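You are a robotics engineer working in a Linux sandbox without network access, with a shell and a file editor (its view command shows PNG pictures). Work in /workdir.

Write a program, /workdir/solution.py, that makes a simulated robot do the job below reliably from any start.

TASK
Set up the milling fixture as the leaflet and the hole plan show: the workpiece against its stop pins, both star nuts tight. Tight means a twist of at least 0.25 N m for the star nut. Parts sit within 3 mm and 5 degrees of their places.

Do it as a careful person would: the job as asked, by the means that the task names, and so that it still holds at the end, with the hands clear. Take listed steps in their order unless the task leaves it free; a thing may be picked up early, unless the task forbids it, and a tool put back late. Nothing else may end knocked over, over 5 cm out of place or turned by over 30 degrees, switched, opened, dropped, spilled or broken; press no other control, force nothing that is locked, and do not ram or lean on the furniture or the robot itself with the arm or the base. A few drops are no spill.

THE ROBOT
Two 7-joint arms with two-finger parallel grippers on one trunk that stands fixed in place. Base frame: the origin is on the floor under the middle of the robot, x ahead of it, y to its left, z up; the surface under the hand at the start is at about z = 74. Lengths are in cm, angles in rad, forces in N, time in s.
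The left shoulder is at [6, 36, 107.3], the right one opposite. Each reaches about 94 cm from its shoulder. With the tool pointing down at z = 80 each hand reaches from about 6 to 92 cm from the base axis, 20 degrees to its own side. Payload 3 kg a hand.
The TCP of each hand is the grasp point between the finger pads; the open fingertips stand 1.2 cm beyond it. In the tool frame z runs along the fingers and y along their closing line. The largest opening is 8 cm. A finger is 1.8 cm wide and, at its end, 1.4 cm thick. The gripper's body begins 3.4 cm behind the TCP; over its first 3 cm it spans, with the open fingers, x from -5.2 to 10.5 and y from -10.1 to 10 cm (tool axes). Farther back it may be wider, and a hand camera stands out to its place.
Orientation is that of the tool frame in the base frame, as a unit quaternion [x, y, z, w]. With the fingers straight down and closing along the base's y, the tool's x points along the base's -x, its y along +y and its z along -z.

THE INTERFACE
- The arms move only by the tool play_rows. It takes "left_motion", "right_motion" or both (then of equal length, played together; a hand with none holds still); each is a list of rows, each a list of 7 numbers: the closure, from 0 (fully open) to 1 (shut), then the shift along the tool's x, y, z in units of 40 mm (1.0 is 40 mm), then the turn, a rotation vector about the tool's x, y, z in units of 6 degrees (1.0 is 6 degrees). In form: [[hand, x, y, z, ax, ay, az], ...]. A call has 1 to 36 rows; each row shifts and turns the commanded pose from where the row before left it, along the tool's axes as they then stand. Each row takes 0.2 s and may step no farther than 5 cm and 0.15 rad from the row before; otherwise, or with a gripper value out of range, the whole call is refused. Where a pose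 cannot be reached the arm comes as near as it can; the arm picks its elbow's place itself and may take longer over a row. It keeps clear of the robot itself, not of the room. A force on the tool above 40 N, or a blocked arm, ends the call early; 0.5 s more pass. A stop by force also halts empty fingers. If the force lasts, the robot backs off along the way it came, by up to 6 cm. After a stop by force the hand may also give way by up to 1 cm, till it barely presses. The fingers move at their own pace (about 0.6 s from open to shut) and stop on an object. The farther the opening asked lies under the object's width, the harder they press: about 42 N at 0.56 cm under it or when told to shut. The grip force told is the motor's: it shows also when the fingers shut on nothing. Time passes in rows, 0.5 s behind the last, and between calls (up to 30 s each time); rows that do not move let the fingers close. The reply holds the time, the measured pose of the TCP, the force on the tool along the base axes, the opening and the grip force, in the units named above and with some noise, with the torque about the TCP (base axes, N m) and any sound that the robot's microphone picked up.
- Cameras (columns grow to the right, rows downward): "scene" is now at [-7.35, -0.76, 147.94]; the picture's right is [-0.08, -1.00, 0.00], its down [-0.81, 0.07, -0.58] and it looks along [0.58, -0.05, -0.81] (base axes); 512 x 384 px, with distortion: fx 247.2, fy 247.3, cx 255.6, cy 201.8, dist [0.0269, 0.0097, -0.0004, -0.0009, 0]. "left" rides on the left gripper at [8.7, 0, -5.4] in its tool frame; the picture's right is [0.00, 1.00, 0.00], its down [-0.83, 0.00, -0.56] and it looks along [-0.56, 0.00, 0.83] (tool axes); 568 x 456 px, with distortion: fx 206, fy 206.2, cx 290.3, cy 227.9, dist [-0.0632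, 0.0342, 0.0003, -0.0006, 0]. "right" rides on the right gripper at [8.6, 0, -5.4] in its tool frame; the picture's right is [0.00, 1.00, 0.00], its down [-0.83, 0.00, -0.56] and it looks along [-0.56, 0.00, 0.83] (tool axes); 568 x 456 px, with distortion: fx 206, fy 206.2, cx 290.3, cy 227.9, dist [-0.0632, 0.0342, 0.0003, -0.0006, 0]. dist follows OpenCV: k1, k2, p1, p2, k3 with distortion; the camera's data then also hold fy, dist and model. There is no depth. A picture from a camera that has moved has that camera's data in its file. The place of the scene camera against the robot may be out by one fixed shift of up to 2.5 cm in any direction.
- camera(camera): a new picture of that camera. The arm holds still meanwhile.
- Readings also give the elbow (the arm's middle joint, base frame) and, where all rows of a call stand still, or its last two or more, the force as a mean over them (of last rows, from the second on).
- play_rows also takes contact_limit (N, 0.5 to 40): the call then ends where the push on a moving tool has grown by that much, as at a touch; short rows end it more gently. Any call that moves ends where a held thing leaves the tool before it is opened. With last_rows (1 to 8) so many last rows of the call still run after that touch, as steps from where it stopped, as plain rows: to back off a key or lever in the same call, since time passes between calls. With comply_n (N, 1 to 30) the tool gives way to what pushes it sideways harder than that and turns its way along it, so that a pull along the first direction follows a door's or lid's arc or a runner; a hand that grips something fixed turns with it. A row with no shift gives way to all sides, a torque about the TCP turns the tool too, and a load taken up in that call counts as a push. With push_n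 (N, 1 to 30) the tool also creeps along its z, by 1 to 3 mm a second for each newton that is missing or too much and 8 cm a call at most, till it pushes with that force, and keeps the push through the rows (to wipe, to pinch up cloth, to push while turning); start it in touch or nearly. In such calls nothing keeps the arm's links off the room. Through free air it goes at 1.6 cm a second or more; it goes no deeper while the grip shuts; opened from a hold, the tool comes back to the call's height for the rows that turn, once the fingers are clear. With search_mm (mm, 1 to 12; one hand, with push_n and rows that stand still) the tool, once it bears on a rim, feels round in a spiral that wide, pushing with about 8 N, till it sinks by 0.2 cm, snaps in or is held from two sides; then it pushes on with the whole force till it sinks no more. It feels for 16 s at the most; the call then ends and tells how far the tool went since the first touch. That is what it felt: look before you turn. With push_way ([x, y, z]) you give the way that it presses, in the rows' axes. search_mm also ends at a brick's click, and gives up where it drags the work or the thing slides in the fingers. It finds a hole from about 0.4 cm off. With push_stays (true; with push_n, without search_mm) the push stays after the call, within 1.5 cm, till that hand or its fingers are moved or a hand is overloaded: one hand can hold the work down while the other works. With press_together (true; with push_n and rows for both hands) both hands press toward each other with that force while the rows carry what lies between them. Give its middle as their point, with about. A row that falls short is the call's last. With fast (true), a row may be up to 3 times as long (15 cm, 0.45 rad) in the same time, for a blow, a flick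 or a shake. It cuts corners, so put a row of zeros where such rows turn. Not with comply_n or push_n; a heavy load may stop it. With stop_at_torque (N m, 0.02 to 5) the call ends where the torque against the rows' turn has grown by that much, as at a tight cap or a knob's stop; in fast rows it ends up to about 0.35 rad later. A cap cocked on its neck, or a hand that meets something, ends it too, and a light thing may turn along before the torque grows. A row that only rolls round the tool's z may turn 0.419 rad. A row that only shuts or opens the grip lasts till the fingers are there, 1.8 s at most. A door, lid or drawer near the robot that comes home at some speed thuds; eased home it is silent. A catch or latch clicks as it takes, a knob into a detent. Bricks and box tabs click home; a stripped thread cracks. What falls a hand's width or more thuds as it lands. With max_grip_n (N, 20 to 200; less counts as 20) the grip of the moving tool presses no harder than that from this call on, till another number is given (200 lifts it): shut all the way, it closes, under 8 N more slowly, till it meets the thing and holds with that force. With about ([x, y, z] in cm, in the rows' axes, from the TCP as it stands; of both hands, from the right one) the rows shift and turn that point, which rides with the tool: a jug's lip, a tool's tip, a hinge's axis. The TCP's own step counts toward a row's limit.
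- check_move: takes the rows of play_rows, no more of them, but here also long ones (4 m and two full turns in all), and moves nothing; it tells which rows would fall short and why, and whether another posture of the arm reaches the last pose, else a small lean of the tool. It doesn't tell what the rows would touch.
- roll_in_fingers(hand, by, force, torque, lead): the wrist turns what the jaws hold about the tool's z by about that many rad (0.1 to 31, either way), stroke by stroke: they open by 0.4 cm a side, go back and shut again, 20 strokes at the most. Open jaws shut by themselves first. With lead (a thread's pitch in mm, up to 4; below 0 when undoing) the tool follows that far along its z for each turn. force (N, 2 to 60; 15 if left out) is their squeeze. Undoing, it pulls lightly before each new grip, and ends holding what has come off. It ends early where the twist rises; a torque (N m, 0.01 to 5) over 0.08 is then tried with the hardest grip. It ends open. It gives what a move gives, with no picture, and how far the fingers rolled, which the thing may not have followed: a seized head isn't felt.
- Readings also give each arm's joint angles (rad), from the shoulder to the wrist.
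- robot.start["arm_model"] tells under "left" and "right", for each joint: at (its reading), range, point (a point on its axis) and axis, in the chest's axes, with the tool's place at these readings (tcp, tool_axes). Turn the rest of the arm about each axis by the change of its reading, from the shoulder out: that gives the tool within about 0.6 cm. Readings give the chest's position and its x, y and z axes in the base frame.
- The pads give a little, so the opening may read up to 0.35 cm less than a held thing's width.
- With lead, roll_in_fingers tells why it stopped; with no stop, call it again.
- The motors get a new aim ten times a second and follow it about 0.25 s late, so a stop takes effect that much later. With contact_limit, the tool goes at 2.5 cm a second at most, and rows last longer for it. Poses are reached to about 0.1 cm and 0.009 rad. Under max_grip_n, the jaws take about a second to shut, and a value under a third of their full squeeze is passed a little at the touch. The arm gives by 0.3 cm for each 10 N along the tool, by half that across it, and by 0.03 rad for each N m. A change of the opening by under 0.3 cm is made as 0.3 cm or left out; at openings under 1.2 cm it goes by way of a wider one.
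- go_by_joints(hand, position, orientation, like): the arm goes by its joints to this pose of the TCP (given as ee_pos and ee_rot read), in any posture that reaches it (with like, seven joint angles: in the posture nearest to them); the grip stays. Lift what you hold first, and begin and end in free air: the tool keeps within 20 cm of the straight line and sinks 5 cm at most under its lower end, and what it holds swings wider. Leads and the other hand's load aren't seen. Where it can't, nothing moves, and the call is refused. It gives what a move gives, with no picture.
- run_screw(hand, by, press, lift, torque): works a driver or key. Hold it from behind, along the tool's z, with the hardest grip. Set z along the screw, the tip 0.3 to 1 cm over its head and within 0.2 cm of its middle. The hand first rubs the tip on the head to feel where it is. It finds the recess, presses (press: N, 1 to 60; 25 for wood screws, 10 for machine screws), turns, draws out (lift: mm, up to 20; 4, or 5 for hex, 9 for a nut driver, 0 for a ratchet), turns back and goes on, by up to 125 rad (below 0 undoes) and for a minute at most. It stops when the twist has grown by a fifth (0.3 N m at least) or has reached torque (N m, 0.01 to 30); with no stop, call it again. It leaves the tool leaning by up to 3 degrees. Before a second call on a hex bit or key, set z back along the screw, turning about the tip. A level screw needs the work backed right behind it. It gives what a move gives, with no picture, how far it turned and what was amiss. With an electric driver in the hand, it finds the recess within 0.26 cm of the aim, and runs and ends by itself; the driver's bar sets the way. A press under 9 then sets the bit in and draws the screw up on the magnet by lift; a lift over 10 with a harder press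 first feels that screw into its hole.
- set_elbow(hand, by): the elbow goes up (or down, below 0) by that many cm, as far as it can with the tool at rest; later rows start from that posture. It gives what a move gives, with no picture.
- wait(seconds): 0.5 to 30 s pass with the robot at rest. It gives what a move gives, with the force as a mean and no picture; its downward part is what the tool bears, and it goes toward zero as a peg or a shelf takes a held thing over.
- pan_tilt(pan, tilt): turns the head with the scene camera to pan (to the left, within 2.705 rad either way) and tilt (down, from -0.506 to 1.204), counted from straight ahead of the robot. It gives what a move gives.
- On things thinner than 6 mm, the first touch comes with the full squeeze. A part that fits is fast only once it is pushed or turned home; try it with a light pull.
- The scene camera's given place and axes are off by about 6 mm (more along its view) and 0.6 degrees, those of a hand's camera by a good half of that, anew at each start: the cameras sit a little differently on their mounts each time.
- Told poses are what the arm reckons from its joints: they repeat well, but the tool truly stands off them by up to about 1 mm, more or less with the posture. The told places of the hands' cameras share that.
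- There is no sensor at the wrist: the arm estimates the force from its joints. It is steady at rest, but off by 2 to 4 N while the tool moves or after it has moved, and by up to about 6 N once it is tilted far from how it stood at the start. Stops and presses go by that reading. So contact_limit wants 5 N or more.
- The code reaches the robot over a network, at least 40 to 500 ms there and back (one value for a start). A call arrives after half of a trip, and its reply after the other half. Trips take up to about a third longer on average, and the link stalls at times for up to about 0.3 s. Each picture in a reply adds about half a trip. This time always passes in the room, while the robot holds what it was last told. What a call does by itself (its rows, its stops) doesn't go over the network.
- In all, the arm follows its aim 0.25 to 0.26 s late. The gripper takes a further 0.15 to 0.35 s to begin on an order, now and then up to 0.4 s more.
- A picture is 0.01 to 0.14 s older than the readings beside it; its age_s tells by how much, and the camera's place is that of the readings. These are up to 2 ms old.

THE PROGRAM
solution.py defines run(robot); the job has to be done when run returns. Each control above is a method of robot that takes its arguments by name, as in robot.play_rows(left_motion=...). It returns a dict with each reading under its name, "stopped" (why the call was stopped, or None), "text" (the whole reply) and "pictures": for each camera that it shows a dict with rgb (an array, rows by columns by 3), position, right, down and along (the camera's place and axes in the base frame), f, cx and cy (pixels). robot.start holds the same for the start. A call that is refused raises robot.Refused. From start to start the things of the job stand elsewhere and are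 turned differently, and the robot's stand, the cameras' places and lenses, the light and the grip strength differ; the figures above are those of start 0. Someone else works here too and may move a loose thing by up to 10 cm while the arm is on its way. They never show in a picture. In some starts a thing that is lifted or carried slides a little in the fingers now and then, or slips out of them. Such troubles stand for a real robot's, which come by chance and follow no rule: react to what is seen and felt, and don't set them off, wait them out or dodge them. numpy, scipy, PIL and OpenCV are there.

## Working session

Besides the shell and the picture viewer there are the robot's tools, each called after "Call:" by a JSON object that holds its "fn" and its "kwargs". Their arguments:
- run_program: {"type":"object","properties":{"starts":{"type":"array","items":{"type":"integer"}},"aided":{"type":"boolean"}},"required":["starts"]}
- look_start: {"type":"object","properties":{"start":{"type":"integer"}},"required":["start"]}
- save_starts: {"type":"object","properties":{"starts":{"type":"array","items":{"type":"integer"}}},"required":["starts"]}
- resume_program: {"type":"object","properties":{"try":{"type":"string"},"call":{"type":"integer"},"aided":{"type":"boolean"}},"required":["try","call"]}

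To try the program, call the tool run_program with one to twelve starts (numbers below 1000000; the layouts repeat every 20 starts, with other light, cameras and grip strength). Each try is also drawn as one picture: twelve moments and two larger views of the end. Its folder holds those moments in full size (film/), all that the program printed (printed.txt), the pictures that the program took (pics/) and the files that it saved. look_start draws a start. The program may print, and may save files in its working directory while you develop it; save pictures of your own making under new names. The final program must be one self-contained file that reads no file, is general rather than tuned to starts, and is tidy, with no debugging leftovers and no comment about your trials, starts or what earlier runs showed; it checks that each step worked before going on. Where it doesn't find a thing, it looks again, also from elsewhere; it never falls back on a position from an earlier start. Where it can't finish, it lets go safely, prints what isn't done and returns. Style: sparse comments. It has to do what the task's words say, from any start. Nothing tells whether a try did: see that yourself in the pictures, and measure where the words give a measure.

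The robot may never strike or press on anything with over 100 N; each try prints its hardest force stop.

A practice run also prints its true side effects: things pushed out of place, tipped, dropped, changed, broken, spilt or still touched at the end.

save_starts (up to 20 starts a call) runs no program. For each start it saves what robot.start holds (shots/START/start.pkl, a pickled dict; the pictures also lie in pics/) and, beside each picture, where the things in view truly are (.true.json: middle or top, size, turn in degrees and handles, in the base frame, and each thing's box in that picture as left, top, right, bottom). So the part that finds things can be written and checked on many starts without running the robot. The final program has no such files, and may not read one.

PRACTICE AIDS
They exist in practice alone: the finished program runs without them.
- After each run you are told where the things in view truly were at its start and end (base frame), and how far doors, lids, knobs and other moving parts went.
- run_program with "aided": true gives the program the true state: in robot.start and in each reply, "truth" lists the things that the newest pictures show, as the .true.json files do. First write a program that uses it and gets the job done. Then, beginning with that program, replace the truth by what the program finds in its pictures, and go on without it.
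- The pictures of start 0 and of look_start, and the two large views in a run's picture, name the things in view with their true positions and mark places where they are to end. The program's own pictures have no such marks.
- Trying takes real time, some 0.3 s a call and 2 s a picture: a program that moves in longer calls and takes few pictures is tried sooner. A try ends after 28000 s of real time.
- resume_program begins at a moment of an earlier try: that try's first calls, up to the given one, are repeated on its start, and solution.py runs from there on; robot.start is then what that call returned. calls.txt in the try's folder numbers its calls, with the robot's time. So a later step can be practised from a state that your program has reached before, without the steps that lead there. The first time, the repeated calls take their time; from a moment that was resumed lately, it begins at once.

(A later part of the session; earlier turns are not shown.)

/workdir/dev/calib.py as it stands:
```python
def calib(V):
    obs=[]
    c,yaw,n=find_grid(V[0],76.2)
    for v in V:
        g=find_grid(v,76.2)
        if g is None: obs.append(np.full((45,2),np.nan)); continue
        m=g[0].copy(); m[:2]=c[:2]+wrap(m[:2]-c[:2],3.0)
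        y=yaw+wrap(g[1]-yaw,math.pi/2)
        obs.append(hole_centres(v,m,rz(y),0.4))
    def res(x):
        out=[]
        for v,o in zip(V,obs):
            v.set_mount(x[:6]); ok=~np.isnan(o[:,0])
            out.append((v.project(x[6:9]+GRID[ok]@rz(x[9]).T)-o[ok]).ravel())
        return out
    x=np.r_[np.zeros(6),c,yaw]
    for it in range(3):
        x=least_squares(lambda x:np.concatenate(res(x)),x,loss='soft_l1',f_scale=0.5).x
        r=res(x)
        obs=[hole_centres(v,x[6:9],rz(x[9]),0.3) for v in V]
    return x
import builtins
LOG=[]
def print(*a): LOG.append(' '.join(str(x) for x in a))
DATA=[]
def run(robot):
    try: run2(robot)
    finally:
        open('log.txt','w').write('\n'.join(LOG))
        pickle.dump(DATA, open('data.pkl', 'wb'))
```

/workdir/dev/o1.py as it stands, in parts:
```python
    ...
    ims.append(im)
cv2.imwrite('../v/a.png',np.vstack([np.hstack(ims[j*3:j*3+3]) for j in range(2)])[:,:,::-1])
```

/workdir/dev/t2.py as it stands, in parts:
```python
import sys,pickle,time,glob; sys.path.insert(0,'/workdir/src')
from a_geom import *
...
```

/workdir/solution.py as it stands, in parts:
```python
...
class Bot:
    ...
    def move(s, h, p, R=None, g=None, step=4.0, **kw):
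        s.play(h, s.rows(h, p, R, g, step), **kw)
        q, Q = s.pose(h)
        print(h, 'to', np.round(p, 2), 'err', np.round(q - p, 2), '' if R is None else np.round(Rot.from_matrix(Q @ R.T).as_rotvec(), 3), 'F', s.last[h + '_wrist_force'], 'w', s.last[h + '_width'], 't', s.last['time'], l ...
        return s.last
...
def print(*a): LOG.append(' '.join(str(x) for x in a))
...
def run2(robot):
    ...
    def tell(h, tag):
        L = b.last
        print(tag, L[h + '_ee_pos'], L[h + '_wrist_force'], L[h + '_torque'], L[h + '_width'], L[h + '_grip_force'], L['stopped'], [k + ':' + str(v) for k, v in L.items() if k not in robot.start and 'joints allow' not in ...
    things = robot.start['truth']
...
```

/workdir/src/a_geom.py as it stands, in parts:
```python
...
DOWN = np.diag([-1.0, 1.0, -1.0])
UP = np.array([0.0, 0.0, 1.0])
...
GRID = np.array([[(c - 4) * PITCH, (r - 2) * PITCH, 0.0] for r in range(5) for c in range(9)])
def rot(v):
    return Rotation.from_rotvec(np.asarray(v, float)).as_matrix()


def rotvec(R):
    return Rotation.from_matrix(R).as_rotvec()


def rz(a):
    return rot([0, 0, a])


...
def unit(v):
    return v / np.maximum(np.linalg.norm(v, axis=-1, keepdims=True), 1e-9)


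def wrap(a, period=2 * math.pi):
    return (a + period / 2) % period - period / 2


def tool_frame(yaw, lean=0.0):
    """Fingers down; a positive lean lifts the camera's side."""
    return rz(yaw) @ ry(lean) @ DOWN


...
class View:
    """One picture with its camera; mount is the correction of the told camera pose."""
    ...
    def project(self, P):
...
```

```bash
cd /workdir
cd dev; cat > o2.py <<'EOF'
import sys,pickle; sys.path.insert(0,'/workdir/src')
from a_geom import *
import json
M={'right':np.array([0.421, 0.06, -0.37, -0.003, 0.002, -0.004]),'left':np.array([0.274, 0.036, -0.321, -0.001, -0.001, -0.008])}
def load(n):
    f='/workdir/runs/004_start0/pics/'+n
    d=json.load(open(f+'.json')); d['rgb']=cv2.imread(f+'.png')[:,:,::-1]
    return View(d,M[n.split('_')[1]])
def side(v,xy,w=3,h=(73.5,80.5),s=56):
    d=unit(np.array([*xy,0])-v.p*[1,1,0]); e=np.array([d[1],-d[0],0])
    X,Z=np.meshgrid(np.arange(-w,w,1/s),np.arange(h[1],h[0],-1/s))
    P=np.array([*xy,0])+X[...,None]*e+Z[...,None]*UP
    uv=v.project(P).astype(np.float32)
    im=cv2.remap(v.rgb,uv[...,0],uv[...,1],cv2.INTER_CUBIC)
    im=np.clip(im*1.4,0,255).astype(np.uint8)
    for z in np.arange(math.ceil(h[0]),h[1],1):
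        cv2.putText(im,f'{z-74:.0f}',(2,int((h[1]-z)*s)),0,0.4,(0,0,255))
        for x in np.arange(-w,w,0.5): cv2.circle(im,(int((x+w)*s),int((h[1]-z)*s)),1,(0,0,255))
    return im
ims=[side(load('081_left'),(32.6,8),2),side(load('076_left'),(40.3,37.5),2),side(load('071_left'),(38.1,44),2),side(load('066_left'),(59.2,50.4),2),side(load('055_right'),(33,-1.9),2),side(load('040_right'),(53.2,-19.2)),side(load('035_right'),(58.1,-24.4),2),side(load('060_right'),(50.6,-9),1.5,(76.5,83.5))]
a=np.hstack(ims)
def top(v,xy,yaw,z,w,h,s=40):
    X,Y=np.meshgrid(np.arange(-w,w,1/s),np.arange(h,-h,-1/s))
    P=np.array([*xy,z])+np.stack([X,Y,0*X],-1)@rz(math.radians(yaw)).T
    uv=v.project(P).astype(np.float32)
    im=cv2.remap(v.rgb,uv[...,0],uv[...,1],cv2.INTER_CUBIC)
    im=np.clip(im*1.3,0,255).astype(np.uint8)
    for y in np.arange(-h,h,1):
        for x in np.arange(-w,w,1): cv2.circle(im,(int((x+w)*s),int((h-y)*s)),2 if x==0 or y==0 else 1,(0,0,255),-1)
    return im
D=pickle.load(open('/workdir/runs/007_start0/data.pkl','rb'))
S=[View(d['pic'],M[d['hand']]) for d in D if d['hand']=='right']
b=np.hstack([top(S[6],(36.4,-39.8),33,77.4,9,4),top(S[4],(35,-17.5),-109,75.2,5,4),top(S[5],(53.2,-19.2),-93,76.2,3,4),top(S[6],(41.2,-25),0,74.8,2,4)])
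c=np.hstack([top(S[6],(36.4,-39.8),33,75.8,9,4),top(load('045_right'),(50.1,-56.9),147,75.2,5,4),top(load('035_right'),(53.2,-19.2),-93,76.2,3,4),top(load('035_right'),(58.1,-24.4),0,74.8,2,4)])
W=max(a.shape[1],b.shape[1])
pad=lambda i:np.pad(i,((0,0),(0,W-i.shape[1]),(0,0)))
cv2.imwrite('../v/a.png',np.vstack([pad(a),pad(b),pad(c)])[:,:,::-1])
EOF
python3 o2.py
```

```text
(no output)
```

View /workdir/v/a.png

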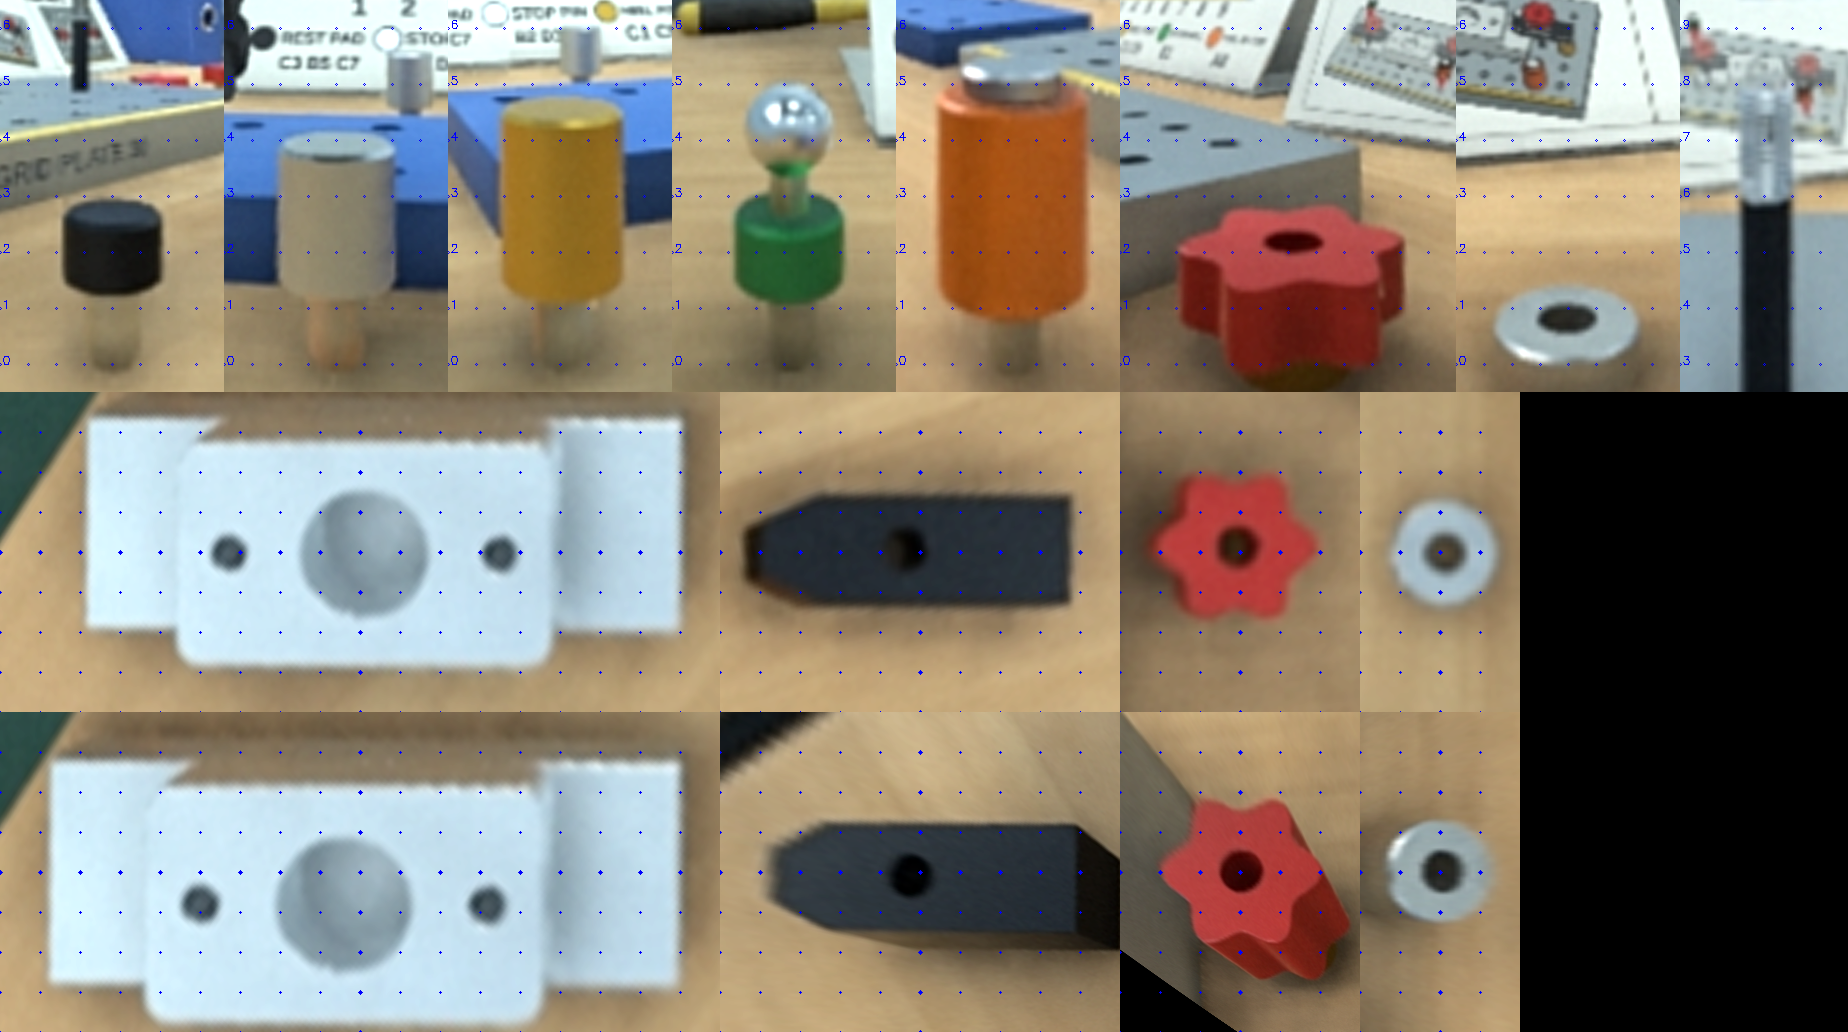

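```bash
cd /workdir
cat > src/b_arm.py <<'EOF'


class Trouble(Exception):
    pass


class Arm:
    """One arm: its readings, its commanded pose and its moves."""

    def __init__(self, link, side):
        self.link, self.side = link, side
        self.sign = 1 if side == "left" else -1
        model = link.robot.start["arm_model"][side]
        self.shoulder = np.array(link.last["chest position"]) + model["point"][0]
        self.roll_range = model["range"][6]
        self.closure = 0.0
        self.mount = np.zeros(6)
        self.resync()

    def read(self, name):
        return self.link.last[f"{self.side}_{name}"]

    @property
    def p(self):
        return np.array(self.read("ee_pos"), float)

    @property
    def R(self):
        return Rotation.from_quat(self.read("ee_rot")).as_matrix()

    @property
    def force(self):
        return np.array(self.read("wrist_force"), float)

    def resync(self):
        self.aim_p, self.aim_R = self.p, self.R

    def posture(self, p, R):
        """Shoulder to wrist distance, wrist bend and wrist roll of the elbow-up posture."""
        z = R[:, 2]
        out = p - 20.7 * z - self.shoulder
        fore = unit(out * [1, 1, 0])
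        for _ in range(4):
            n = unit(fore - z * (fore @ z))
            wrist = out - 8.8 * n
            d = np.linalg.norm(wrist)
            e = wrist / d
            drop = math.acos(np.clip((d * d + 39.28 ** 2 - 32.66 ** 2) / (2 * d * 39.28), -1, 1)) - 0.21
            fore = e * math.cos(drop) - unit(UP - e * e[2]) * math.sin(drop)
        roll = self.sign * math.atan2(-n @ R[:, 1], -n @ R[:, 0]) * -1
        middle = sum(self.roll_range) / 2
        return d, math.acos(np.clip(fore @ z, -1, 1)), middle + wrap(roll - middle)

    def slack(self, p, R):
        """How comfortably a pose is reached; below zero it is not."""
        d, bend, roll = self.posture(p, R)
        return min((70.3 - d) / 10, (d - 24) / 10, bend - 0.3, roll - self.roll_range[0] - 0.2, self.roll_range[1] - roll - 0.2)

    def path(self, p0, R0, p1, R1, roll, step):
        """Poses on the straight way, turning the way round that the wrist allows."""
        axis = np.cross(R0[:, 2], R1[:, 2])
        swing = unit(axis) * math.atan2(np.linalg.norm(axis), R0[:, 2] @ R1[:, 2])
        rest = R0.T @ rot(swing).T @ R1
        twist = math.atan2(rest[1, 0], rest[0, 0])

        def poses(turn, n):
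            return [(p0 + (p1 - p0) * s, rot(swing * s) @ R0 @ rz(turn * s)) for s in np.arange(1, n + 1) / n]

        rolls = np.unwrap([roll, self.posture(p0, R0)[2]] + [self.posture(*q)[2] for q in poses(twist, 5)])
        end = roll + rolls[-1] - rolls[1]
        laps = round((sum(self.roll_range) / 2 - end) / (2 * math.pi)) if abs(twist) > 0.25 else 0
        twist -= self.sign * laps * 2 * math.pi
        n = math.ceil(max(np.linalg.norm(p1 - p0) / step, math.hypot(twist, np.linalg.norm(swing)) / 0.135, 1))
        return poses(twist, n), end + laps * 2 * math.pi

    def play(self, poses, **options):
        """Runs the commanded pose through these poses; False if the move was stopped or fell short."""
        for i in range(0, len(poses), 36):
            rows, start = [], self.aim_p
            for p, R in poses[i:i + 36]:
                shift, turn = self.aim_R.T @ (p - self.aim_p) / 4, rotvec(self.aim_R.T @ R) / math.radians(6)
                rows.append([float(v) for v in (self.closure, *shift, *turn)])
                self.aim_p, self.aim_R = p, R
            reply = self.link.call("play_rows", **{self.side + "_motion": rows}, **options)
            short = any("out of reach" in key for key in reply)
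            if short or set(options) - {"contact_limit", "max_grip_n"}:
                self.resync()
            elif reply["stopped"]:
                way = unit(self.aim_p - start)
                self.aim_p = self.aim_p + way * ((self.p - self.aim_p) @ way)
                if np.linalg.norm(self.aim_p - self.p) > 0.25 or np.linalg.norm(rotvec(self.aim_R.T @ self.R)) > 0.02:
                    self.resync()
            elif not options and np.linalg.norm(self.force) < 5:
                self.aim_p = self.aim_p + 0.3 * (self.p - self.aim_p)
                self.aim_R = self.aim_R @ rot(0.3 * rotvec(self.aim_R.T @ self.R))
            if short or reply["stopped"]:
                return False
        return True

    def move(self, *stops, step=4.0, **options):
        """Moves in straight lines through stops of (position, orientation)."""
        poses, (p0, R0), roll = [], (self.aim_p, self.aim_R), self.read("joint angles")[6]
        for p1, R1 in stops:
            leg, roll = self.path(p0, R0, np.array(p1, float), R1, roll, step)
            poses += leg
            p0, R0 = poses[-1]
        return self.play(poses, **options)

    def shift(self, by, **options):
        return self.move((self.aim_p + by, self.aim_R), **options)

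    def feel(self, by, limit=6.0, step=0.25):
        """A slow shift that ends at a touch; True if it touched."""
        return not self.shift(by, step=step, contact_limit=limit)

    def trim(self, p, tolerance=0.05):
        """Works off the joints' friction error in free air."""
        for _ in range(4):
            error = p - self.p
            if np.linalg.norm(error[:2]) < tolerance and abs(error[2]) < 2 * tolerance or np.linalg.norm(error) > 0.6:
                return
            self.shift(0.7 * error, contact_limit=8.0)

    def open_to(self, width, **options):
        self.closure = float(np.clip(1 - width / 8, 0, 1))
        self.play([(self.aim_p, self.aim_R)], **options)

    def look(self):
        view = View(self.link.robot.camera(camera=self.side)["pictures"][self.side], self.mount)
        view.tool = self.p, self.R
        view.width = self.read("width")
        return view


class Link:
    """The robot with its latest readings."""

    def __init__(self, robot):
        self.robot, self.last = robot, robot.start

    def call(self, name, **arguments):
        self.last = getattr(self.robot, name)(**arguments)
        return self.last
EOF
cat > dev/t3.py <<'EOF'
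import pickle,glob
exec(open('/workdir/src/a_geom.py').read()+open('/workdir/src/b_arm.py').read())
class R: pass
r=R(); r.start=pickle.load(open('/workdir/shots/0/start.pkl','rb'))
L=Link(r); A={s:Arm(L,s) for s in ('left','right')}
for f in ['006_start1','007_start0']:
  for d in pickle.load(open(f'/workdir/runs/{f}/data.pkl','rb')):
    if 'read' in d and d['tag'] in('cal','near'):
        h=d['hand'];q=d['read']
        print(h,np.round(A[h].posture(np.array(q[h+'_ee_pos']),Rotation.from_quat(q[h+'_ee_rot']).as_matrix()),2),q[h+'_joint angles'])
EOF
python3 dev/t3.py
```

```text
right [55.61  1.8  -0.33] [0.208, 0.487, 0.164, 1.848, 0.129, 1.375, 0.312]
right [39.11  1.18 -1.06] [0.22, 0.044, 0.115, 2.463, 0.407, 0.785, 0.92]
right [35.53  1.02 -0.  ] [0.304, -0.056, 0.204, 2.592, 0.014, 0.6, -0.005]
right [39.14  1.18  1.06] [0.386, 0.045, 0.288, 2.459, -0.421, 0.794, -0.906]
right [58.2   1.92  0.45] [0.565, 0.613, 0.216, 1.716, -0.405, 1.552, -0.265]
right [42.23  1.28 -0.42] [0.349, 0.093, 0.101, 2.367, 0.098, 0.86, 0.387]
left [69.91  2.05 -0.79] [0.559, 1.037, 0.274, 0.941, 0.164, 1.635, 0.728]
left [57.9   1.4  -1.18] [0.611, 0.536, 0.197, 1.744, 0.223, 0.977, 1.134]
left [ 5.485e+01  1.240e+00 -1.000e-02] [0.611, 0.459, 0.333, 1.878, -0.206, 0.836, 0.14]
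left [57.78  1.39  1.19] [0.66, 0.576, 0.454, 1.723, -0.606, 1.073, -0.918]
left [68.89  1.97  0.87] [0.937, 0.981, 0.304, 1.028, -0.592, 1.642, -0.642]
left [59.76  1.48 -0.81] [0.677, 0.574, 0.197, 1.653, 0.056, 1.058, 0.819]
right [67.83  2.04 -0.56] [0.443, 0.897, 0.112, 1.147, 0.206, 1.625, 0.49]
right [52.77  1.32 -1.15] [0.531, 0.389, 0.017, 1.958, 0.356, 0.922, 1.028]
right [49.9   1.17  0.  ] [0.543, 0.309, 0.15, 2.084, -0.073, 0.754, 0.047]
right [52.81  1.32  1.15] [0.567, 0.408, 0.279, 1.948, -0.489, 0.96, -0.939]
left [66.91  2.02 -0.53] [0.286, 0.874, 0.3, 1.222, 0.066, 1.593, 0.534]
left [51.27  1.29 -1.14] [0.288, 0.358, 0.236, 2.028, 0.272, 0.873, 1.073]
left [48.39  1.16  0.  ] [0.304, 0.286, 0.358, 2.142, -0.148, 0.74, 0.098]
left [51.39  1.3   1.15] [0.358, 0.394, 0.468, 1.998, -0.567, 0.97, -0.888]
left [31.12  0.9  -2.99] [-1.147, -1.721, 1.506, 2.601, 1.593, 1.731, 2.07]
left [46.89  0.88  0.08] [-1.382, -0.922, 2.11, 2.107, 1.134, 0.85, -0.787]
left [52.33  0.96 -1.53] [-1.477, -1.084, 2.046, 1.883, 1.412, 1.164, 0.918]
left [41.06  0.78  2.04] [-1.688, -0.559, 2.353, 2.346, 0.84, 0.538, -2.616]
left [47.92  0.91 -0.56] [-1.539, -0.941, 2.093, 2.07, 1.134, 0.885, -0.134]
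left [55.15  1.05 -0.72] [-1.55, -1.035, 2.15, 1.791, 1.068, 0.969, 0.126]
```

```bash
cd /workdir; sed -i 's/, -1, 1)) - 0.21/, -1, 1)) + 0.21/; s/-n @ R\[:, 0\]) \* -1/-n @ R[:, 0])/; s/bend - 0.3, roll/bend + 0.2, roll/' src/b_arm.py; python3 dev/t3.py | head -20 | cut -c1-90 | sed -n '1,5p;17,20p'
cat > dev/e6.py <<'EOF'
import pickle
def run2(robot):
    link = Link(robot); A = {s: Arm(link, s) for s in ('left', 'right')}
    def shot(a, tag):
        r = robot.camera(camera=a.side); h = a.side
        DATA.append(dict(tag=tag, hand=h, mount=a.mount, pic=r['pictures'][h], truth=r.get('truth'), read={k: v for k, v in link.last.items() if k.startswith(h)}))
        return r
    def tell(a, tag):
        L = link.last; h = a.side
        print(tag, L['time'], L[h + '_ee_pos'], L[h + '_wrist_force'], L[h + '_torque'], L[h + '_width'], L[h + '_grip_force'], (L['stopped'] or '')[:90], [k[:60] + ':' + str(v)[:150] for k, v in L.items() if k not in robot.start and 'joints allow' not in k and 'mean' not in k])
    def near(r, H, d=2):
        print('   ', [(t['name'], t['centre'], t['yaw'], t['tilt']) for t in r['truth'] if np.linalg.norm(np.array(t['centre'][:2]) - H[:2]) < d])
    X = {'right': np.array([0.421, 0.06, -0.37, -0.003, 0.002, -0.004, 50.605, -0.004, 76.15, -1.571]), 'left': np.array([0.274, 0.036, -0.321, -0.001, -0.001, -0.008, 50.471, -0.08, 76.204, -1.572])}
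    for h in A: A[h].mount = X[h][:6]
    park = {'left': [40, 42, 100], 'right': [40, -50, 100]}
    def hole(a, name):
        h = a.side
        return X[h][6:9] + rz(X[h][9]) @ GRID['ABCDE'.index(name[0]) * 9 + int(name[1]) - 1]
    def pick(a, kind, O, yaw, lean, z, dia, along=0):
        R = tool_frame(yaw, lean); P = np.array([O[0], O[1], 74 + z + 1.2]) + rz(yaw) @ [along, 0, 0]
        a.closure = 0
        a.move((P + rz(yaw) @ [7, 0, 0] + [0, 0, 12], R)); shot(a, kind + ' top')
        a.move((P + [0, 0, 6], R)); shot(a, kind + ' pre')
        a.closure = max(0, 1 - (dia + 1.4) / 8)
        a.move((P + [0, 0, 3], R)); a.trim(P + [0, 0, 3])
        a.feel([0, 0, -3], step=0.5); tell(a, kind + ' around'); shot(a, kind + ' around')
        a.open_to(0); tell(a, 'shut'); shot(a, kind + ' shut')
        tip = a.R.T @ (np.array([O[0], O[1], 74]) - a.p); tip[1] = 0
        a.move((np.array([*P[:2], 89]), R)); shot(a, kind + ' lifted')
        return tip
    def place(a, kind, tip, H, yaw, lean, depth, dia, keep=False):
        R = tool_frame(yaw, lean); T = H - R @ tip
        a.move(([T[0], T[1], 89], R)); shot(a, kind + ' over')
        a.move((T + [0, 0, 0.6], R)); a.trim(T + [0, 0, 0.6]); shot(a, kind + ' near')
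        a.feel([0, 0, -0.6 - depth - 0.5]); tell(a, kind + ' down'); print('  depth', T[2] - a.p[2], 'of', depth); shot(a, kind + ' down')
        if keep: return
        a.open_to(dia + 1.2)
        a.shift([0, 0, 7]); a.open_to(8); near(shot(a, kind + ' after'), H)
    L, Rr = A['left'], A['right']
    Rr.move((park['right'], DOWN))
    def pin(a, kind, xy, yaw, tipz, dia, name, yaw2, lean):
        place(a, kind, pick(a, kind, xy, yaw, lean, 1.45 + tipz, dia), hole(a, name), yaw2, lean, 1.45, dia)
    pin(L, 'pad', (40.3, 33.2), -0.0, 0.9, 1.8, 'C3', -1.57, 0) if False else None
    pin(L, 'pad', (32.6, 8.0), 0, 0.2, 1.8, 'C3', -1.57, 0)
    pin(L, 'pad', (53.0, 47.6), 0, 0.35, 1.8, 'C7', 0.9, 0.25)
    pin(L, 'stop', (40.3, 37.5), -1.57, 0.9, 2.1, 'B2', -2.6, 0)
    pin(L, 'pad', (40.3, 33.2), 0, 0.2, 1.8, 'B5', -0.8, 0)
    pin(L, 'stop', (38.5, 21.7), 0, 0.8, 2.1, 'D3', 0, 0)
    pin(L, 'stop', (58.7, 35.9), 0, 0.8, 2.1, 'D7', 0, 0)
    L.move((park['left'], DOWN))
    a = Rr
    tip = pick(a, 'work', (36.4, -39.8), math.radians(33), 0, 1.5, 5.6)
    W = X['right'][6:9] + rz(X['right'][9]) @ [-0.05 + 0.3, -0.85 - 0.3, 1.22]
    place(a, 'work', tip, W, math.pi / 2, 0, 0, 5.6, keep=True)
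    a.shift([0, 0, 0.1]); tell(a, 'up')
    a.feel([0.7, 0, 0], step=0.1); tell(a, 'back'); near(shot(a, 'work back'), W)
    a.feel([0, 0.7, 0], step=0.1); tell(a, 'left'); near(shot(a, 'work left'), W)
    a.open_to(8); a.shift([0, 0, 8]); near(shot(a, 'work after'), W, 12)
    a.move((park['right'], DOWN))
    pin(L, 'heel', (38.1, 44.0), 0, 1.3, 2.2, 'C1', -1.57, 0)
    pin(L, 'heel', (60.2, 20.9), 0, 1.3, 2.2, 'C9', -1.57, 0)
    L.move((park['left'], DOWN))
    for xy, yw, name, yaw2 in (((35.0, -17.5), 71, 'C8', 90), ((50.1, -56.9), 147, 'C2', 90)):
        yaw = math.radians(yw); nose = -1 if name == 'C2' else 1
        O = np.array([*xy, 0]) + rz(yaw) @ [0.3 * nose, 0, 0]
        tip = pick(a, 'clamp', O, yaw, 0, 0.15, 2.8)
        place(a, 'clamp', tip, hole(a, name) + [0, 0, 6.0], math.radians(yaw2), 0, 2.95, 2.8)
    for xy, name in (((41.2, -25.0), 'C8'), ((58.1, -24.4), 'C2')):
        tip = pick(a, 'washer', xy, 0.9, 0, 0.12, 2.6)
        place(a, 'washer', tip, hole(a, name) + [0, 0, 6.0], 0.5, 0, 1.75, 2.6)
    tip = pick(a, 'nut', (55.4, -30.8), math.radians(161 - 120), 0, 0.7, 3.6)
    place(a, 'nut', tip, hole(a, 'C8') + [0, 0, 6.0], 0.5, 0, 0.3, 3.6, keep=True)
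EOF
cat src/a_geom.py src/b_arm.py dev/calib.py dev/e6.py > solution.py
```

```text
right [55.68  1.39  0.26] [0.208, 0.487, 0.164, 1.848, 0.129, 1.375, 0.312]
right [39.45  0.79  0.91] [0.22, 0.044, 0.115, 2.463, 0.407, 0.785, 0.92]
right [3.553e+01 6.000e-01 1.000e-02] [0.304, -0.056, 0.204, 2.592, 0.014, 0.6, -0.005]
right [39.47  0.79 -0.92] [0.386, 0.045, 0.288, 2.459, -0.421, 0.794, -0.906]
right [58.36  1.52 -0.34] [0.565, 0.613, 0.216, 1.716, -0.405, 1.552, -0.265]
left [66.99  1.62  0.43] [0.286, 0.874, 0.3, 1.222, 0.066, 1.593, 0.534]
left [51.52  0.9   1.01] [0.288, 0.358, 0.236, 2.028, 0.272, 0.873, 1.073]
left [48.39  0.74 -0.  ] [0.304, 0.286, 0.358, 2.142, -0.148, 0.74, 0.098]
left [51.63  0.9  -1.02] [0.358, 0.394, 0.468, 1.998, -0.567, 0.97, -0.888]
```

Call:
{"fn": "run_program", "kwargs": {"starts": [0], "aided": true}}

```text
start 0: the program ran to its end; ended at 359 s after 328 calls; force stops 0; side effects: fx nut2 is still touched; picture: runs/008_start0/film.png
truly, at the start (base frame, cm): rest pad middle [53.0, 47.6, 75.3], turned 109.0 degrees; rest pad middle [40.3, 33.2, 75.3], turned 42.0 degrees; rest pad middle [32.6, 8.0, 75.3], turned 59.0 degrees; stop pin middle [40.3, 37.5, 75.9], turned 131.0 degrees; stop pin middle [38.5, 21.7, 75.9], turned -106.0 degrees; stop pin middle [58.7, 35.9, 75.9], turned 123.0 degrees; heel post middle [38.1, 44.0, 76.3], turned -127.0 degrees; heel post middle [60.2, 20.9, 76.3], turned -61.0 degrees; datum ball middle [59.2, 50.4, 76.5], turned 28.0 degrees; tool setter middle [33.0, -1.9, 76.7], turned 83.0 degrees; aluminium workpiece middle [36.4, -39.8, 75.7], turned 33.0 degrees; strap clamp middle [35.0, -17.5, 74.6], turned -109.0 degrees; thick washer middle [41.2,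 -25.0, 74.4], turned 141.0 degrees; strap clamp middle [50.1, -56.9, 74.6], turned 147.0 degrees; thick washer middle [58.1, -24.4, 74.4], turned -171.0 degrees; star nut middle [53.2, -19.2, 75.1], turned -93.0 degrees
truly, at the end (base frame, cm): rest pad middle [47.5, 0.0, 76.0], turned -4.0 degrees; rest pad middle [38.7, 2.4, 74.9], turned 48.0 degrees; stop pin middle [47.5, 9.0, 76.7], turned 71.0 degrees; stop pin middle [53.5, 6.0, 76.7], turned -107.0 degrees; stop pin middle [53.6, -6.0, 76.7], turned 117.0 degrees; heel post middle [50.5, 12.0, 77.0], turned 143.0 degrees; heel post middle [50.5, -12.0, 77.0], turned -151.0 degrees; datum ball middle [59.2, 50.4, 76.5], turned 28.0 degrees; tool setter middle [33.0, -1.9, 76.7], turned 83.0 degrees; aluminium workpiece middle [49.8, 0.2, 78.9], turned 91.0 degrees; strap clamp middle [50.5, -9.3, 80.1], turned -90.0 degrees; thick washer middle [54.3, -9.0, 76.6], turned 70.0 degrees; strap clamp middle [50.5, -57.1, 74.6], turned 153.0 degrees; thick washer middle [50.8, 9.1, 82.1], turned 157.0 degrees; star nut middle [53.2, -19.2, 75.1], turned -93.0 degrees; star nut middle [50.5, -9.0, 83.2], turned 149.0 degrees
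```

```bash
cd /workdir; cat runs/008_start0/log.txt | grep -v "^shut\|pad around\|stop around\|heel around" | sed 's/stopped in row.*as was asked.*\[\]/TOUCH/' | cut -c1-330; tail -2 runs/008_start0/calls.txt
```

```text
pad down 23.4 [50.48, 5.9, 77.41] [0.1, 0.2, 1.0] [0.13, 0.05, 0.0] 0.0 31.9 stopped in row 11 (left hand): the force on the tool changed by as much as was asked; the  ["stopped in row 11 (left hand):the force on the tool changed by as much as was asked; the commanded pose now lies on the row's line, as far along as the tool got
  depth 1.6240140998589965 of 1.45
    []
pad down 48.5 [50.42, -6.12, 77.76] [-0.9, 0.2, 0.5] [0.05, -0.13, 0.04] 1.67 41.7 stopped in row 11 (left hand): the force on the tool changed by as much as was asked; the  ["stopped in row 11 (left hand):the force on the tool changed by as much as was asked; the commanded pose now lies on the row's line, as far along as the to
  depth 1.4837447136137172 of 1.45
    [('rest pad', [50.5, -6.0, 76.0], 160.0, 0)]
stop down 76.1 [47.53, 8.92, 78.25] [0.0, -0.2, -0.3] [0.23, 0.04, -0.02] 2.01 42.0 stopped in row 11 (left hand): the force on the tool changed by as much as was asked; the  ["stopped in row 11 (left hand):the force on the tool changed by as much as was asked; the commanded pose now lies on the row's line, as far along as the t
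  depth 1.5240414520210663 of 1.45
    [('stop pin', [47.5, 9.0, 76.6], 72.0, 0)]
pad down 101.8 [47.46, -0.13, 77.56] [-0.6, 0.3, 1.7] [0.11, -0.07, -0.01] 1.67 42.0 stopped in row 11 (left hand): the force on the tool changed by as much as was asked; the  ["stopped in row 11 (left hand):the force on the tool changed by as much as was asked; the commanded pose now lies on the row's line, as far along as the 
  depth 1.5040567997159968 of 1.45
    [('rest pad', [47.5, 0.0, 76.0], -4.0, 0)]
stop down 126.8 [53.46, 5.89, 79.5] [0.5, 0.6, -0.2] [0.18, -0.02, -0.03] 2.01 41.7 stopped in row 6 (left hand): the force on the tool changed by as much as was asked; the c ["stopped in row 6 (left hand):the force on the tool changed by as much as was asked; the commanded pose now lies on the row's line, as far along as the to
  depth 0.20388598034205074 of 1.45
    [('stop pin', [53.5, 6.0, 76.6], -106.0, 0)]
stop down 152.1 [53.46, -6.12, 79.47] [-0.4, -0.5, -1.0] [0.11, -0.18, -0.08] 2.01 41.9 stopped in row 6 (left hand): the force on the tool changed by as much as was asked; the c ["stopped in row 6 (left hand):the force on the tool changed by as much as was asked; the commanded pose now lies on the row's line, as far along as th
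  depth 0.20393224027102974 of 1.45
    [('stop pin', [53.5, -6.0, 76.6], 121.0, 0)]
work around 171.0 [36.38, -39.76, 76.7] [0.0, 1.0, 1.5] [-0.22, -0.06, -0.03] 7.01 0.1  []
work down 185.9 [49.51, -0.25, 80.08] [-0.3, 0.7, -5.4] [-0.25, -0.06, 0.09] 5.58 42.2 stopped in row 5 (right hand): the force on the tool changed by as much as was asked; the  ["stopped in row 5 (right hand):the force on the tool changed by as much as was asked; the commanded pose now lies on the row's line, as far along as th
  depth 0.00010748461397724896 of 0
up 187.0 [49.49, -0.29, 80.14] [-0.7, 1.0, -6.5] [-0.15, 0.01, 0.01] 5.58 41.8  []
back 189.3 [49.74, -0.23, 80.16] [-0.4, 0.1, -5.7] [-0.03, 0.12, 0.0] 5.58 42.1 stopped in row 8 (right hand): the force on the tool changed by as much as was asked; the  ["stopped in row 8 (right hand):the force on the tool changed by as much as was asked; the commanded pose now lies on the row's line, as far along as the tool 
    [('rest pad', [47.5, 0.0, 76.0], -4.0, 0), ('aluminium workpiece', [49.7, -0.3, 79.2], 90.0, 0)]
left 191.6 [49.76, 0.18, 80.12] [-1.4, -4.6, -4.6] [-0.1, -0.01, 0.14] 5.58 42.3  []
    [('rest pad', [47.5, 0.0, 76.0], -4.0, 0), ('aluminium workpiece', [49.8, 0.1, 79.2], 90.0, 1)]
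    [('rest pad', [50.5, -6.0, 76.0], 160.0, 0), ('rest pad', [47.5, 0.0, 76.0], -4.0, 0), ('rest pad', [38.7, 2.4, 74.9], 48.0, 90), ('stop pin', [47.5, 9.0, 76.7], 71.0, 2), ('stop pin', [53.5, 6.0, 76.7], -107.0, 1), ('stop pin', [53.6, -6.0, 76.7], 117.0, 3), ('aluminium workpiece', [49.8, 0.2, 78.9], 91.0, 10)]
heel down 217.0 [50.48, 11.86, 78.63] [0.5, 0.1, -0.3] [0.12, 0.03, -0.12] 2.14 41.5 stopped in row 11 (left hand): the force on the tool changed by as much as was asked; the  ["stopped in row 11 (left hand):the force on the tool changed by as much as was asked; the commanded pose now lies on the row's line, as far along as the 
  depth 1.4840920198159608 of 1.45
    [('heel post', [50.5, 12.0, 77.0], 143.0, 0)]
heel down 240.0 [50.5, -12.22, 80.0] [0.0, 0.6, 0.2] [0.12, -0.09, 0.01] 2.14 42.0 stopped in row 5 (left hand): the force on the tool changed by as much as was asked; the c ["stopped in row 5 (left hand):the force on the tool changed by as much as was asked; the commanded pose now lies on the row's line, as far along as the too
  depth 0.203768081855344 of 1.45
    [('heel post', [50.5, -12.0, 77.0], -151.0, 0)]
clamp around 258.9 [35.08, -17.28, 75.38] [-0.5, 0.3, 1.0] [-0.21, -0.13, 0.22] 4.19 0.0  []
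clamp down 268.2 [50.54, -9.01, 83.48] [1.0, 0.1, -2.1] [-0.1, 0.15, -0.05] 2.76 41.4 stopped in row 5 (right hand): the force on the tool changed by as much as was asked; the  ["stopped in row 5 (right hand):the force on the tool changed by as much as was asked; the commanded pose now lies on the row's line, as far along as the
  depth 0.0601486702242795 of 2.95
    [('strap clamp', [50.5, -9.3, 80.0], -90.0, 8)]
clamp around 283.1 [50.37, -57.14, 75.33] [-1.0, 0.8, 2.0] [-0.24, 0.0, 0.08] 4.15 0.1  []
clamp down 294.5 [50.6, 8.95, 83.36] [0.5, -0.3, 0.9] [0.02, 0.05, 0.14] 0.0 32.6 stopped in row 5 (right hand): the force on the tool changed by as much as was asked; the  ["stopped in row 5 (right hand):the force on the tool changed by as much as was asked; the commanded pose now lies on the row's line, as far along as the too
  depth 0.12988016132732128 of 2.95
    []
washer around 306.0 [41.16, -24.96, 75.33] [0.3, -0.1, 0.7] [-0.16, -0.03, 0.16] 4.0 0.0  []
washer down 314.2 [50.63, -9.03, 83.48] [-0.2, 0.5, 1.4] [-0.26, -0.05, 0.21] 2.51 41.7 stopped in row 5 (right hand): the force on the tool changed by as much as was asked; the  ["stopped in row 5 (right hand):the force on the tool changed by as much as was asked; the commanded pose now lies on the row's line, as far along as t
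  depth -1.6312560674691667e-05 of 1.75
    [('strap clamp', [50.5, -9.3, 80.0], -90.0, 8)]
washer around 325.9 [58.2, -24.42, 75.31] [-0.9, 0.7, 2.2] [-0.32, -0.05, 0.04] 4.0 0.0  []
washer down 335.1 [50.7, 9.03, 83.45] [-0.3, -0.2, 0.4] [-0.15, 0.12, 0.13] 2.45 42.7 stopped in row 5 (right hand): the force on the tool changed by as much as was asked; the  ["stopped in row 5 (right hand):the force on the tool changed by as much as was asked; the commanded pose now lies on the row's line, as far along as the
  depth -0.019887572981488688 of 1.75
    [('thick washer', [50.8, 9.1, 82.1], 157.0, 44)]
nut around 349.4 [55.37, -30.81, 75.99] [0.4, 0.9, 0.5] [-0.15, 0.05, 0.09] 4.99 0.1  []
nut down 358.4 [50.5, -9.01, 83.94] [-2.7, 0.5, 2.9] [-0.23, -0.12, 0.1] 3.41 41.5 stopped in row 5 (right hand): the force on the tool changed by as much as was asked; the  ["stopped in row 5 (right hand):the force on the tool changed by as much as was asked; the commanded pose now lies on the row's line, as far along as the to
  depth 0.10000000000000853 of 0.3
327 358.4 s play_rows
328 358.5 s camera
```

```bash
cd /workdir; grep "^shut" runs/008_start0/log.txt | cut -c1-100 | sed -n '1p;10,11p'; cd dev; cat > show.py <<'EOF'
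import pickle,sys,cv2,numpy as np
D=pickle.load(open(sys.argv[1],'rb'))
if len(sys.argv)==2: print([(i,d['tag'],d.get('read',{}).get(d['hand']+'_width')) for i,d in enumerate(D)]); sys.exit()
ims=[]
for i in map(int,sys.argv[2].split(',')):
    d=D[i]; im=d['pic']['rgb'][::-1,::-1,::-1][60:330,128:428]
    im=cv2.resize(im,None,fx=1.3,fy=1.3,interpolation=cv2.INTER_CUBIC)
    cv2.putText(im,f"{i} {d['tag']} w{d['read'][d['hand']+'_width']}",(3,14),0,0.5,(0,255,255)); ims.append(im)
while len(ims)%4: ims.append(ims[0]*0)
cv2.imwrite('/workdir/v/a.png',np.vstack([np.hstack(ims[j:j+4]) for j in range(0,len(ims),4)]))
EOF
python3 - <<'EOF'
import pickle
D=pickle.load(open('/workdir/runs/008_start0/data.pkl','rb'))
for i,d in enumerate(D):
    if i<7 or 82<i<110 :
        h=d['hand'];p=d['read'][h+'_ee_pos']
        print(i,d['tag'],p,d['read'][h+'_width'],[(t['centre'],t['yaw'],t['tilt']) for t in d['truth'] if t['name'].split()[1][:3]==d['tag'][:3] and abs(t['centre'][1]-p[1])<9])
EOF
```

```text
shut 12.7 [32.59, 8.04, 76.83] [0.2, -0.9, 0.2] [0.13, 0.13, -0.03] 0.0 32.4  []
shut 261.1 [35.05, -17.28, 75.39] [0.2, 0.2, 1.0] [-0.22, -0.05, 0.12] 2.76 41.7  []
shut 284.6 [50.37, -57.13, 75.34] [-1.1, 0.6, 2.1] [-0.24, -0.05, 0.08] 2.76 41.9  []
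0 pad top [39.63, 7.99, 88.87] 8.0 [([32.6, 8.0, 75.3], 59.0, 0)]
1 pad pre [32.62, 8.04, 82.87] 8.0 [([32.6, 8.0, 75.3], 59.0, 0)]
2 pad around [32.58, 8.04, 76.82] 3.19 [([38.7, 2.4, 74.9], 48.0, 90)]
3 pad shut [32.59, 8.04, 76.83] 0.0 [([38.7, 2.4, 74.9], 48.0, 90)]
4 pad lifted [32.56, 8.0, 89.0] 0.0 [([38.7, 2.4, 74.9], 48.0, 90)]
5 pad over [50.44, 5.92, 88.97] 0.0 [([38.7, 2.4, 74.9], 48.0, 90)]
6 pad near [50.52, 5.92, 79.61] 0.0 [([38.7, 2.4, 74.9], 48.0, 90)]
83 clamp top [37.25, -10.56, 87.35] 8.0 [([35.0, -17.5, 74.6], -109.0, 0)]
84 clamp pre [35.14, -17.24, 81.38] 8.0 [([35.0, -17.5, 74.6], -109.0, 0)]
85 clamp around [35.08, -17.28, 75.38] 4.19 [([35.0, -17.5, 74.6], -109.0, 0)]
86 clamp shut [35.05, -17.28, 75.39] 2.76 [([35.0, -17.5, 74.6], -109.0, 0)]
87 clamp lifted [35.14, -17.29, 88.98] 2.76 [([35.1, -17.5, 88.2], -109.0, 0)]
88 clamp over [50.58, -9.0, 88.96] 2.76 [([50.6, -9.2, 88.2], -90.0, 0)]
89 clamp near [50.63, -9.11, 84.19] 2.76 [([50.6, -9.3, 83.4], -90.0, 0)]
90 clamp down [50.54, -9.01, 83.48] 2.76 [([50.6, -9.3, 82.7], -90.0, 0)]
91 clamp after [50.58, -8.94, 90.37] 7.97 [([50.5, -9.3, 80.0], -90.0, 8)]
92 clamp top [44.42, -53.29, 87.47] 7.97 [([50.1, -56.9, 74.6], 147.0, 0)]
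93 clamp pre [50.35, -57.09, 81.43] 7.97 [([50.1, -56.9, 74.6], 147.0, 0)]
94 clamp around [50.37, -57.14, 75.33] 4.15 [([50.1, -56.9, 74.6], 147.0, 0)]
95 clamp shut [50.37, -57.13, 75.34] 2.76 [([50.1, -56.9, 74.6], 147.0, 0)]
96 clamp lifted [50.36, -57.06, 85.01] 0.0 [([50.5, -57.1, 74.6], 153.0, 0)]
97 clamp over [50.7, 9.06, 88.7] 0.0 []
98 clamp near [50.61, 8.99, 84.06] 0.0 []
99 clamp down [50.6, 8.95, 83.36] 0.0 []
100 clamp after [50.64, 8.91, 90.37] 8.0 []
101 washer top [45.54, -19.52, 87.36] 8.0 [([41.2, -25.0, 74.4], 141.0, 0), ([58.1, -24.4, 74.4], -171.0, 0)]
102 washer pre [41.18, -25.1, 81.33] 8.0 [([41.2, -25.0, 74.4], 141.0, 0), ([58.1, -24.4, 74.4], -171.0, 0)]
103 washer around [41.16, -24.96, 75.33] 4.0 [([41.2, -25.0, 74.4], 141.0, 0), ([58.1, -24.4, 74.4], -171.0, 0)]
104 washer shut [41.16, -24.97, 75.33] 2.51 [([41.2, -24.9, 74.4], 141.0, 0), ([58.1, -24.4, 74.4], -171.0, 0)]
105 washer lifted [41.16, -25.04, 88.99] 2.51 [([41.2, -25.0, 88.1], 141.0, 0), ([58.1, -24.4, 74.4], -171.0, 0)]
106 washer over [50.68, -9.04, 89.03] 2.51 [([50.7, -8.9, 88.1], 118.0, 0)]
107 washer near [50.61, -9.02, 84.09] 2.51 [([50.7, -9.0, 83.1], 118.0, 0)]
108 washer down [50.63, -9.03, 83.48] 2.51 [([50.7, -9.0, 82.6], 118.0, 0)]
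109 washer after [50.63, -9.0, 90.51] 8.0 [([54.3, -9.0, 76.6], 70.0, 180)]
```

```bash
cd /workdir/dev; python3 show.py ../runs/008_start0/data.pkl 1,2,87,90,95,96,108,125,20,23,66,68; sed -n 1,12p ../runs/008_start0/calls.txt | tr '\n' ';'
```

```text
1 3.8 s play_rows;2 6.0 s play_rows;3 6.2 s camera;4 7.7 s play_rows;5 7.9 s camera;6 9.4 s play_rows;7 11.2 s play_rows;8 11.4 s camera;9 12.7 s play_rows;10 12.9 s camera;11 14.4 s play_rows;12 14.6 s camera;
```

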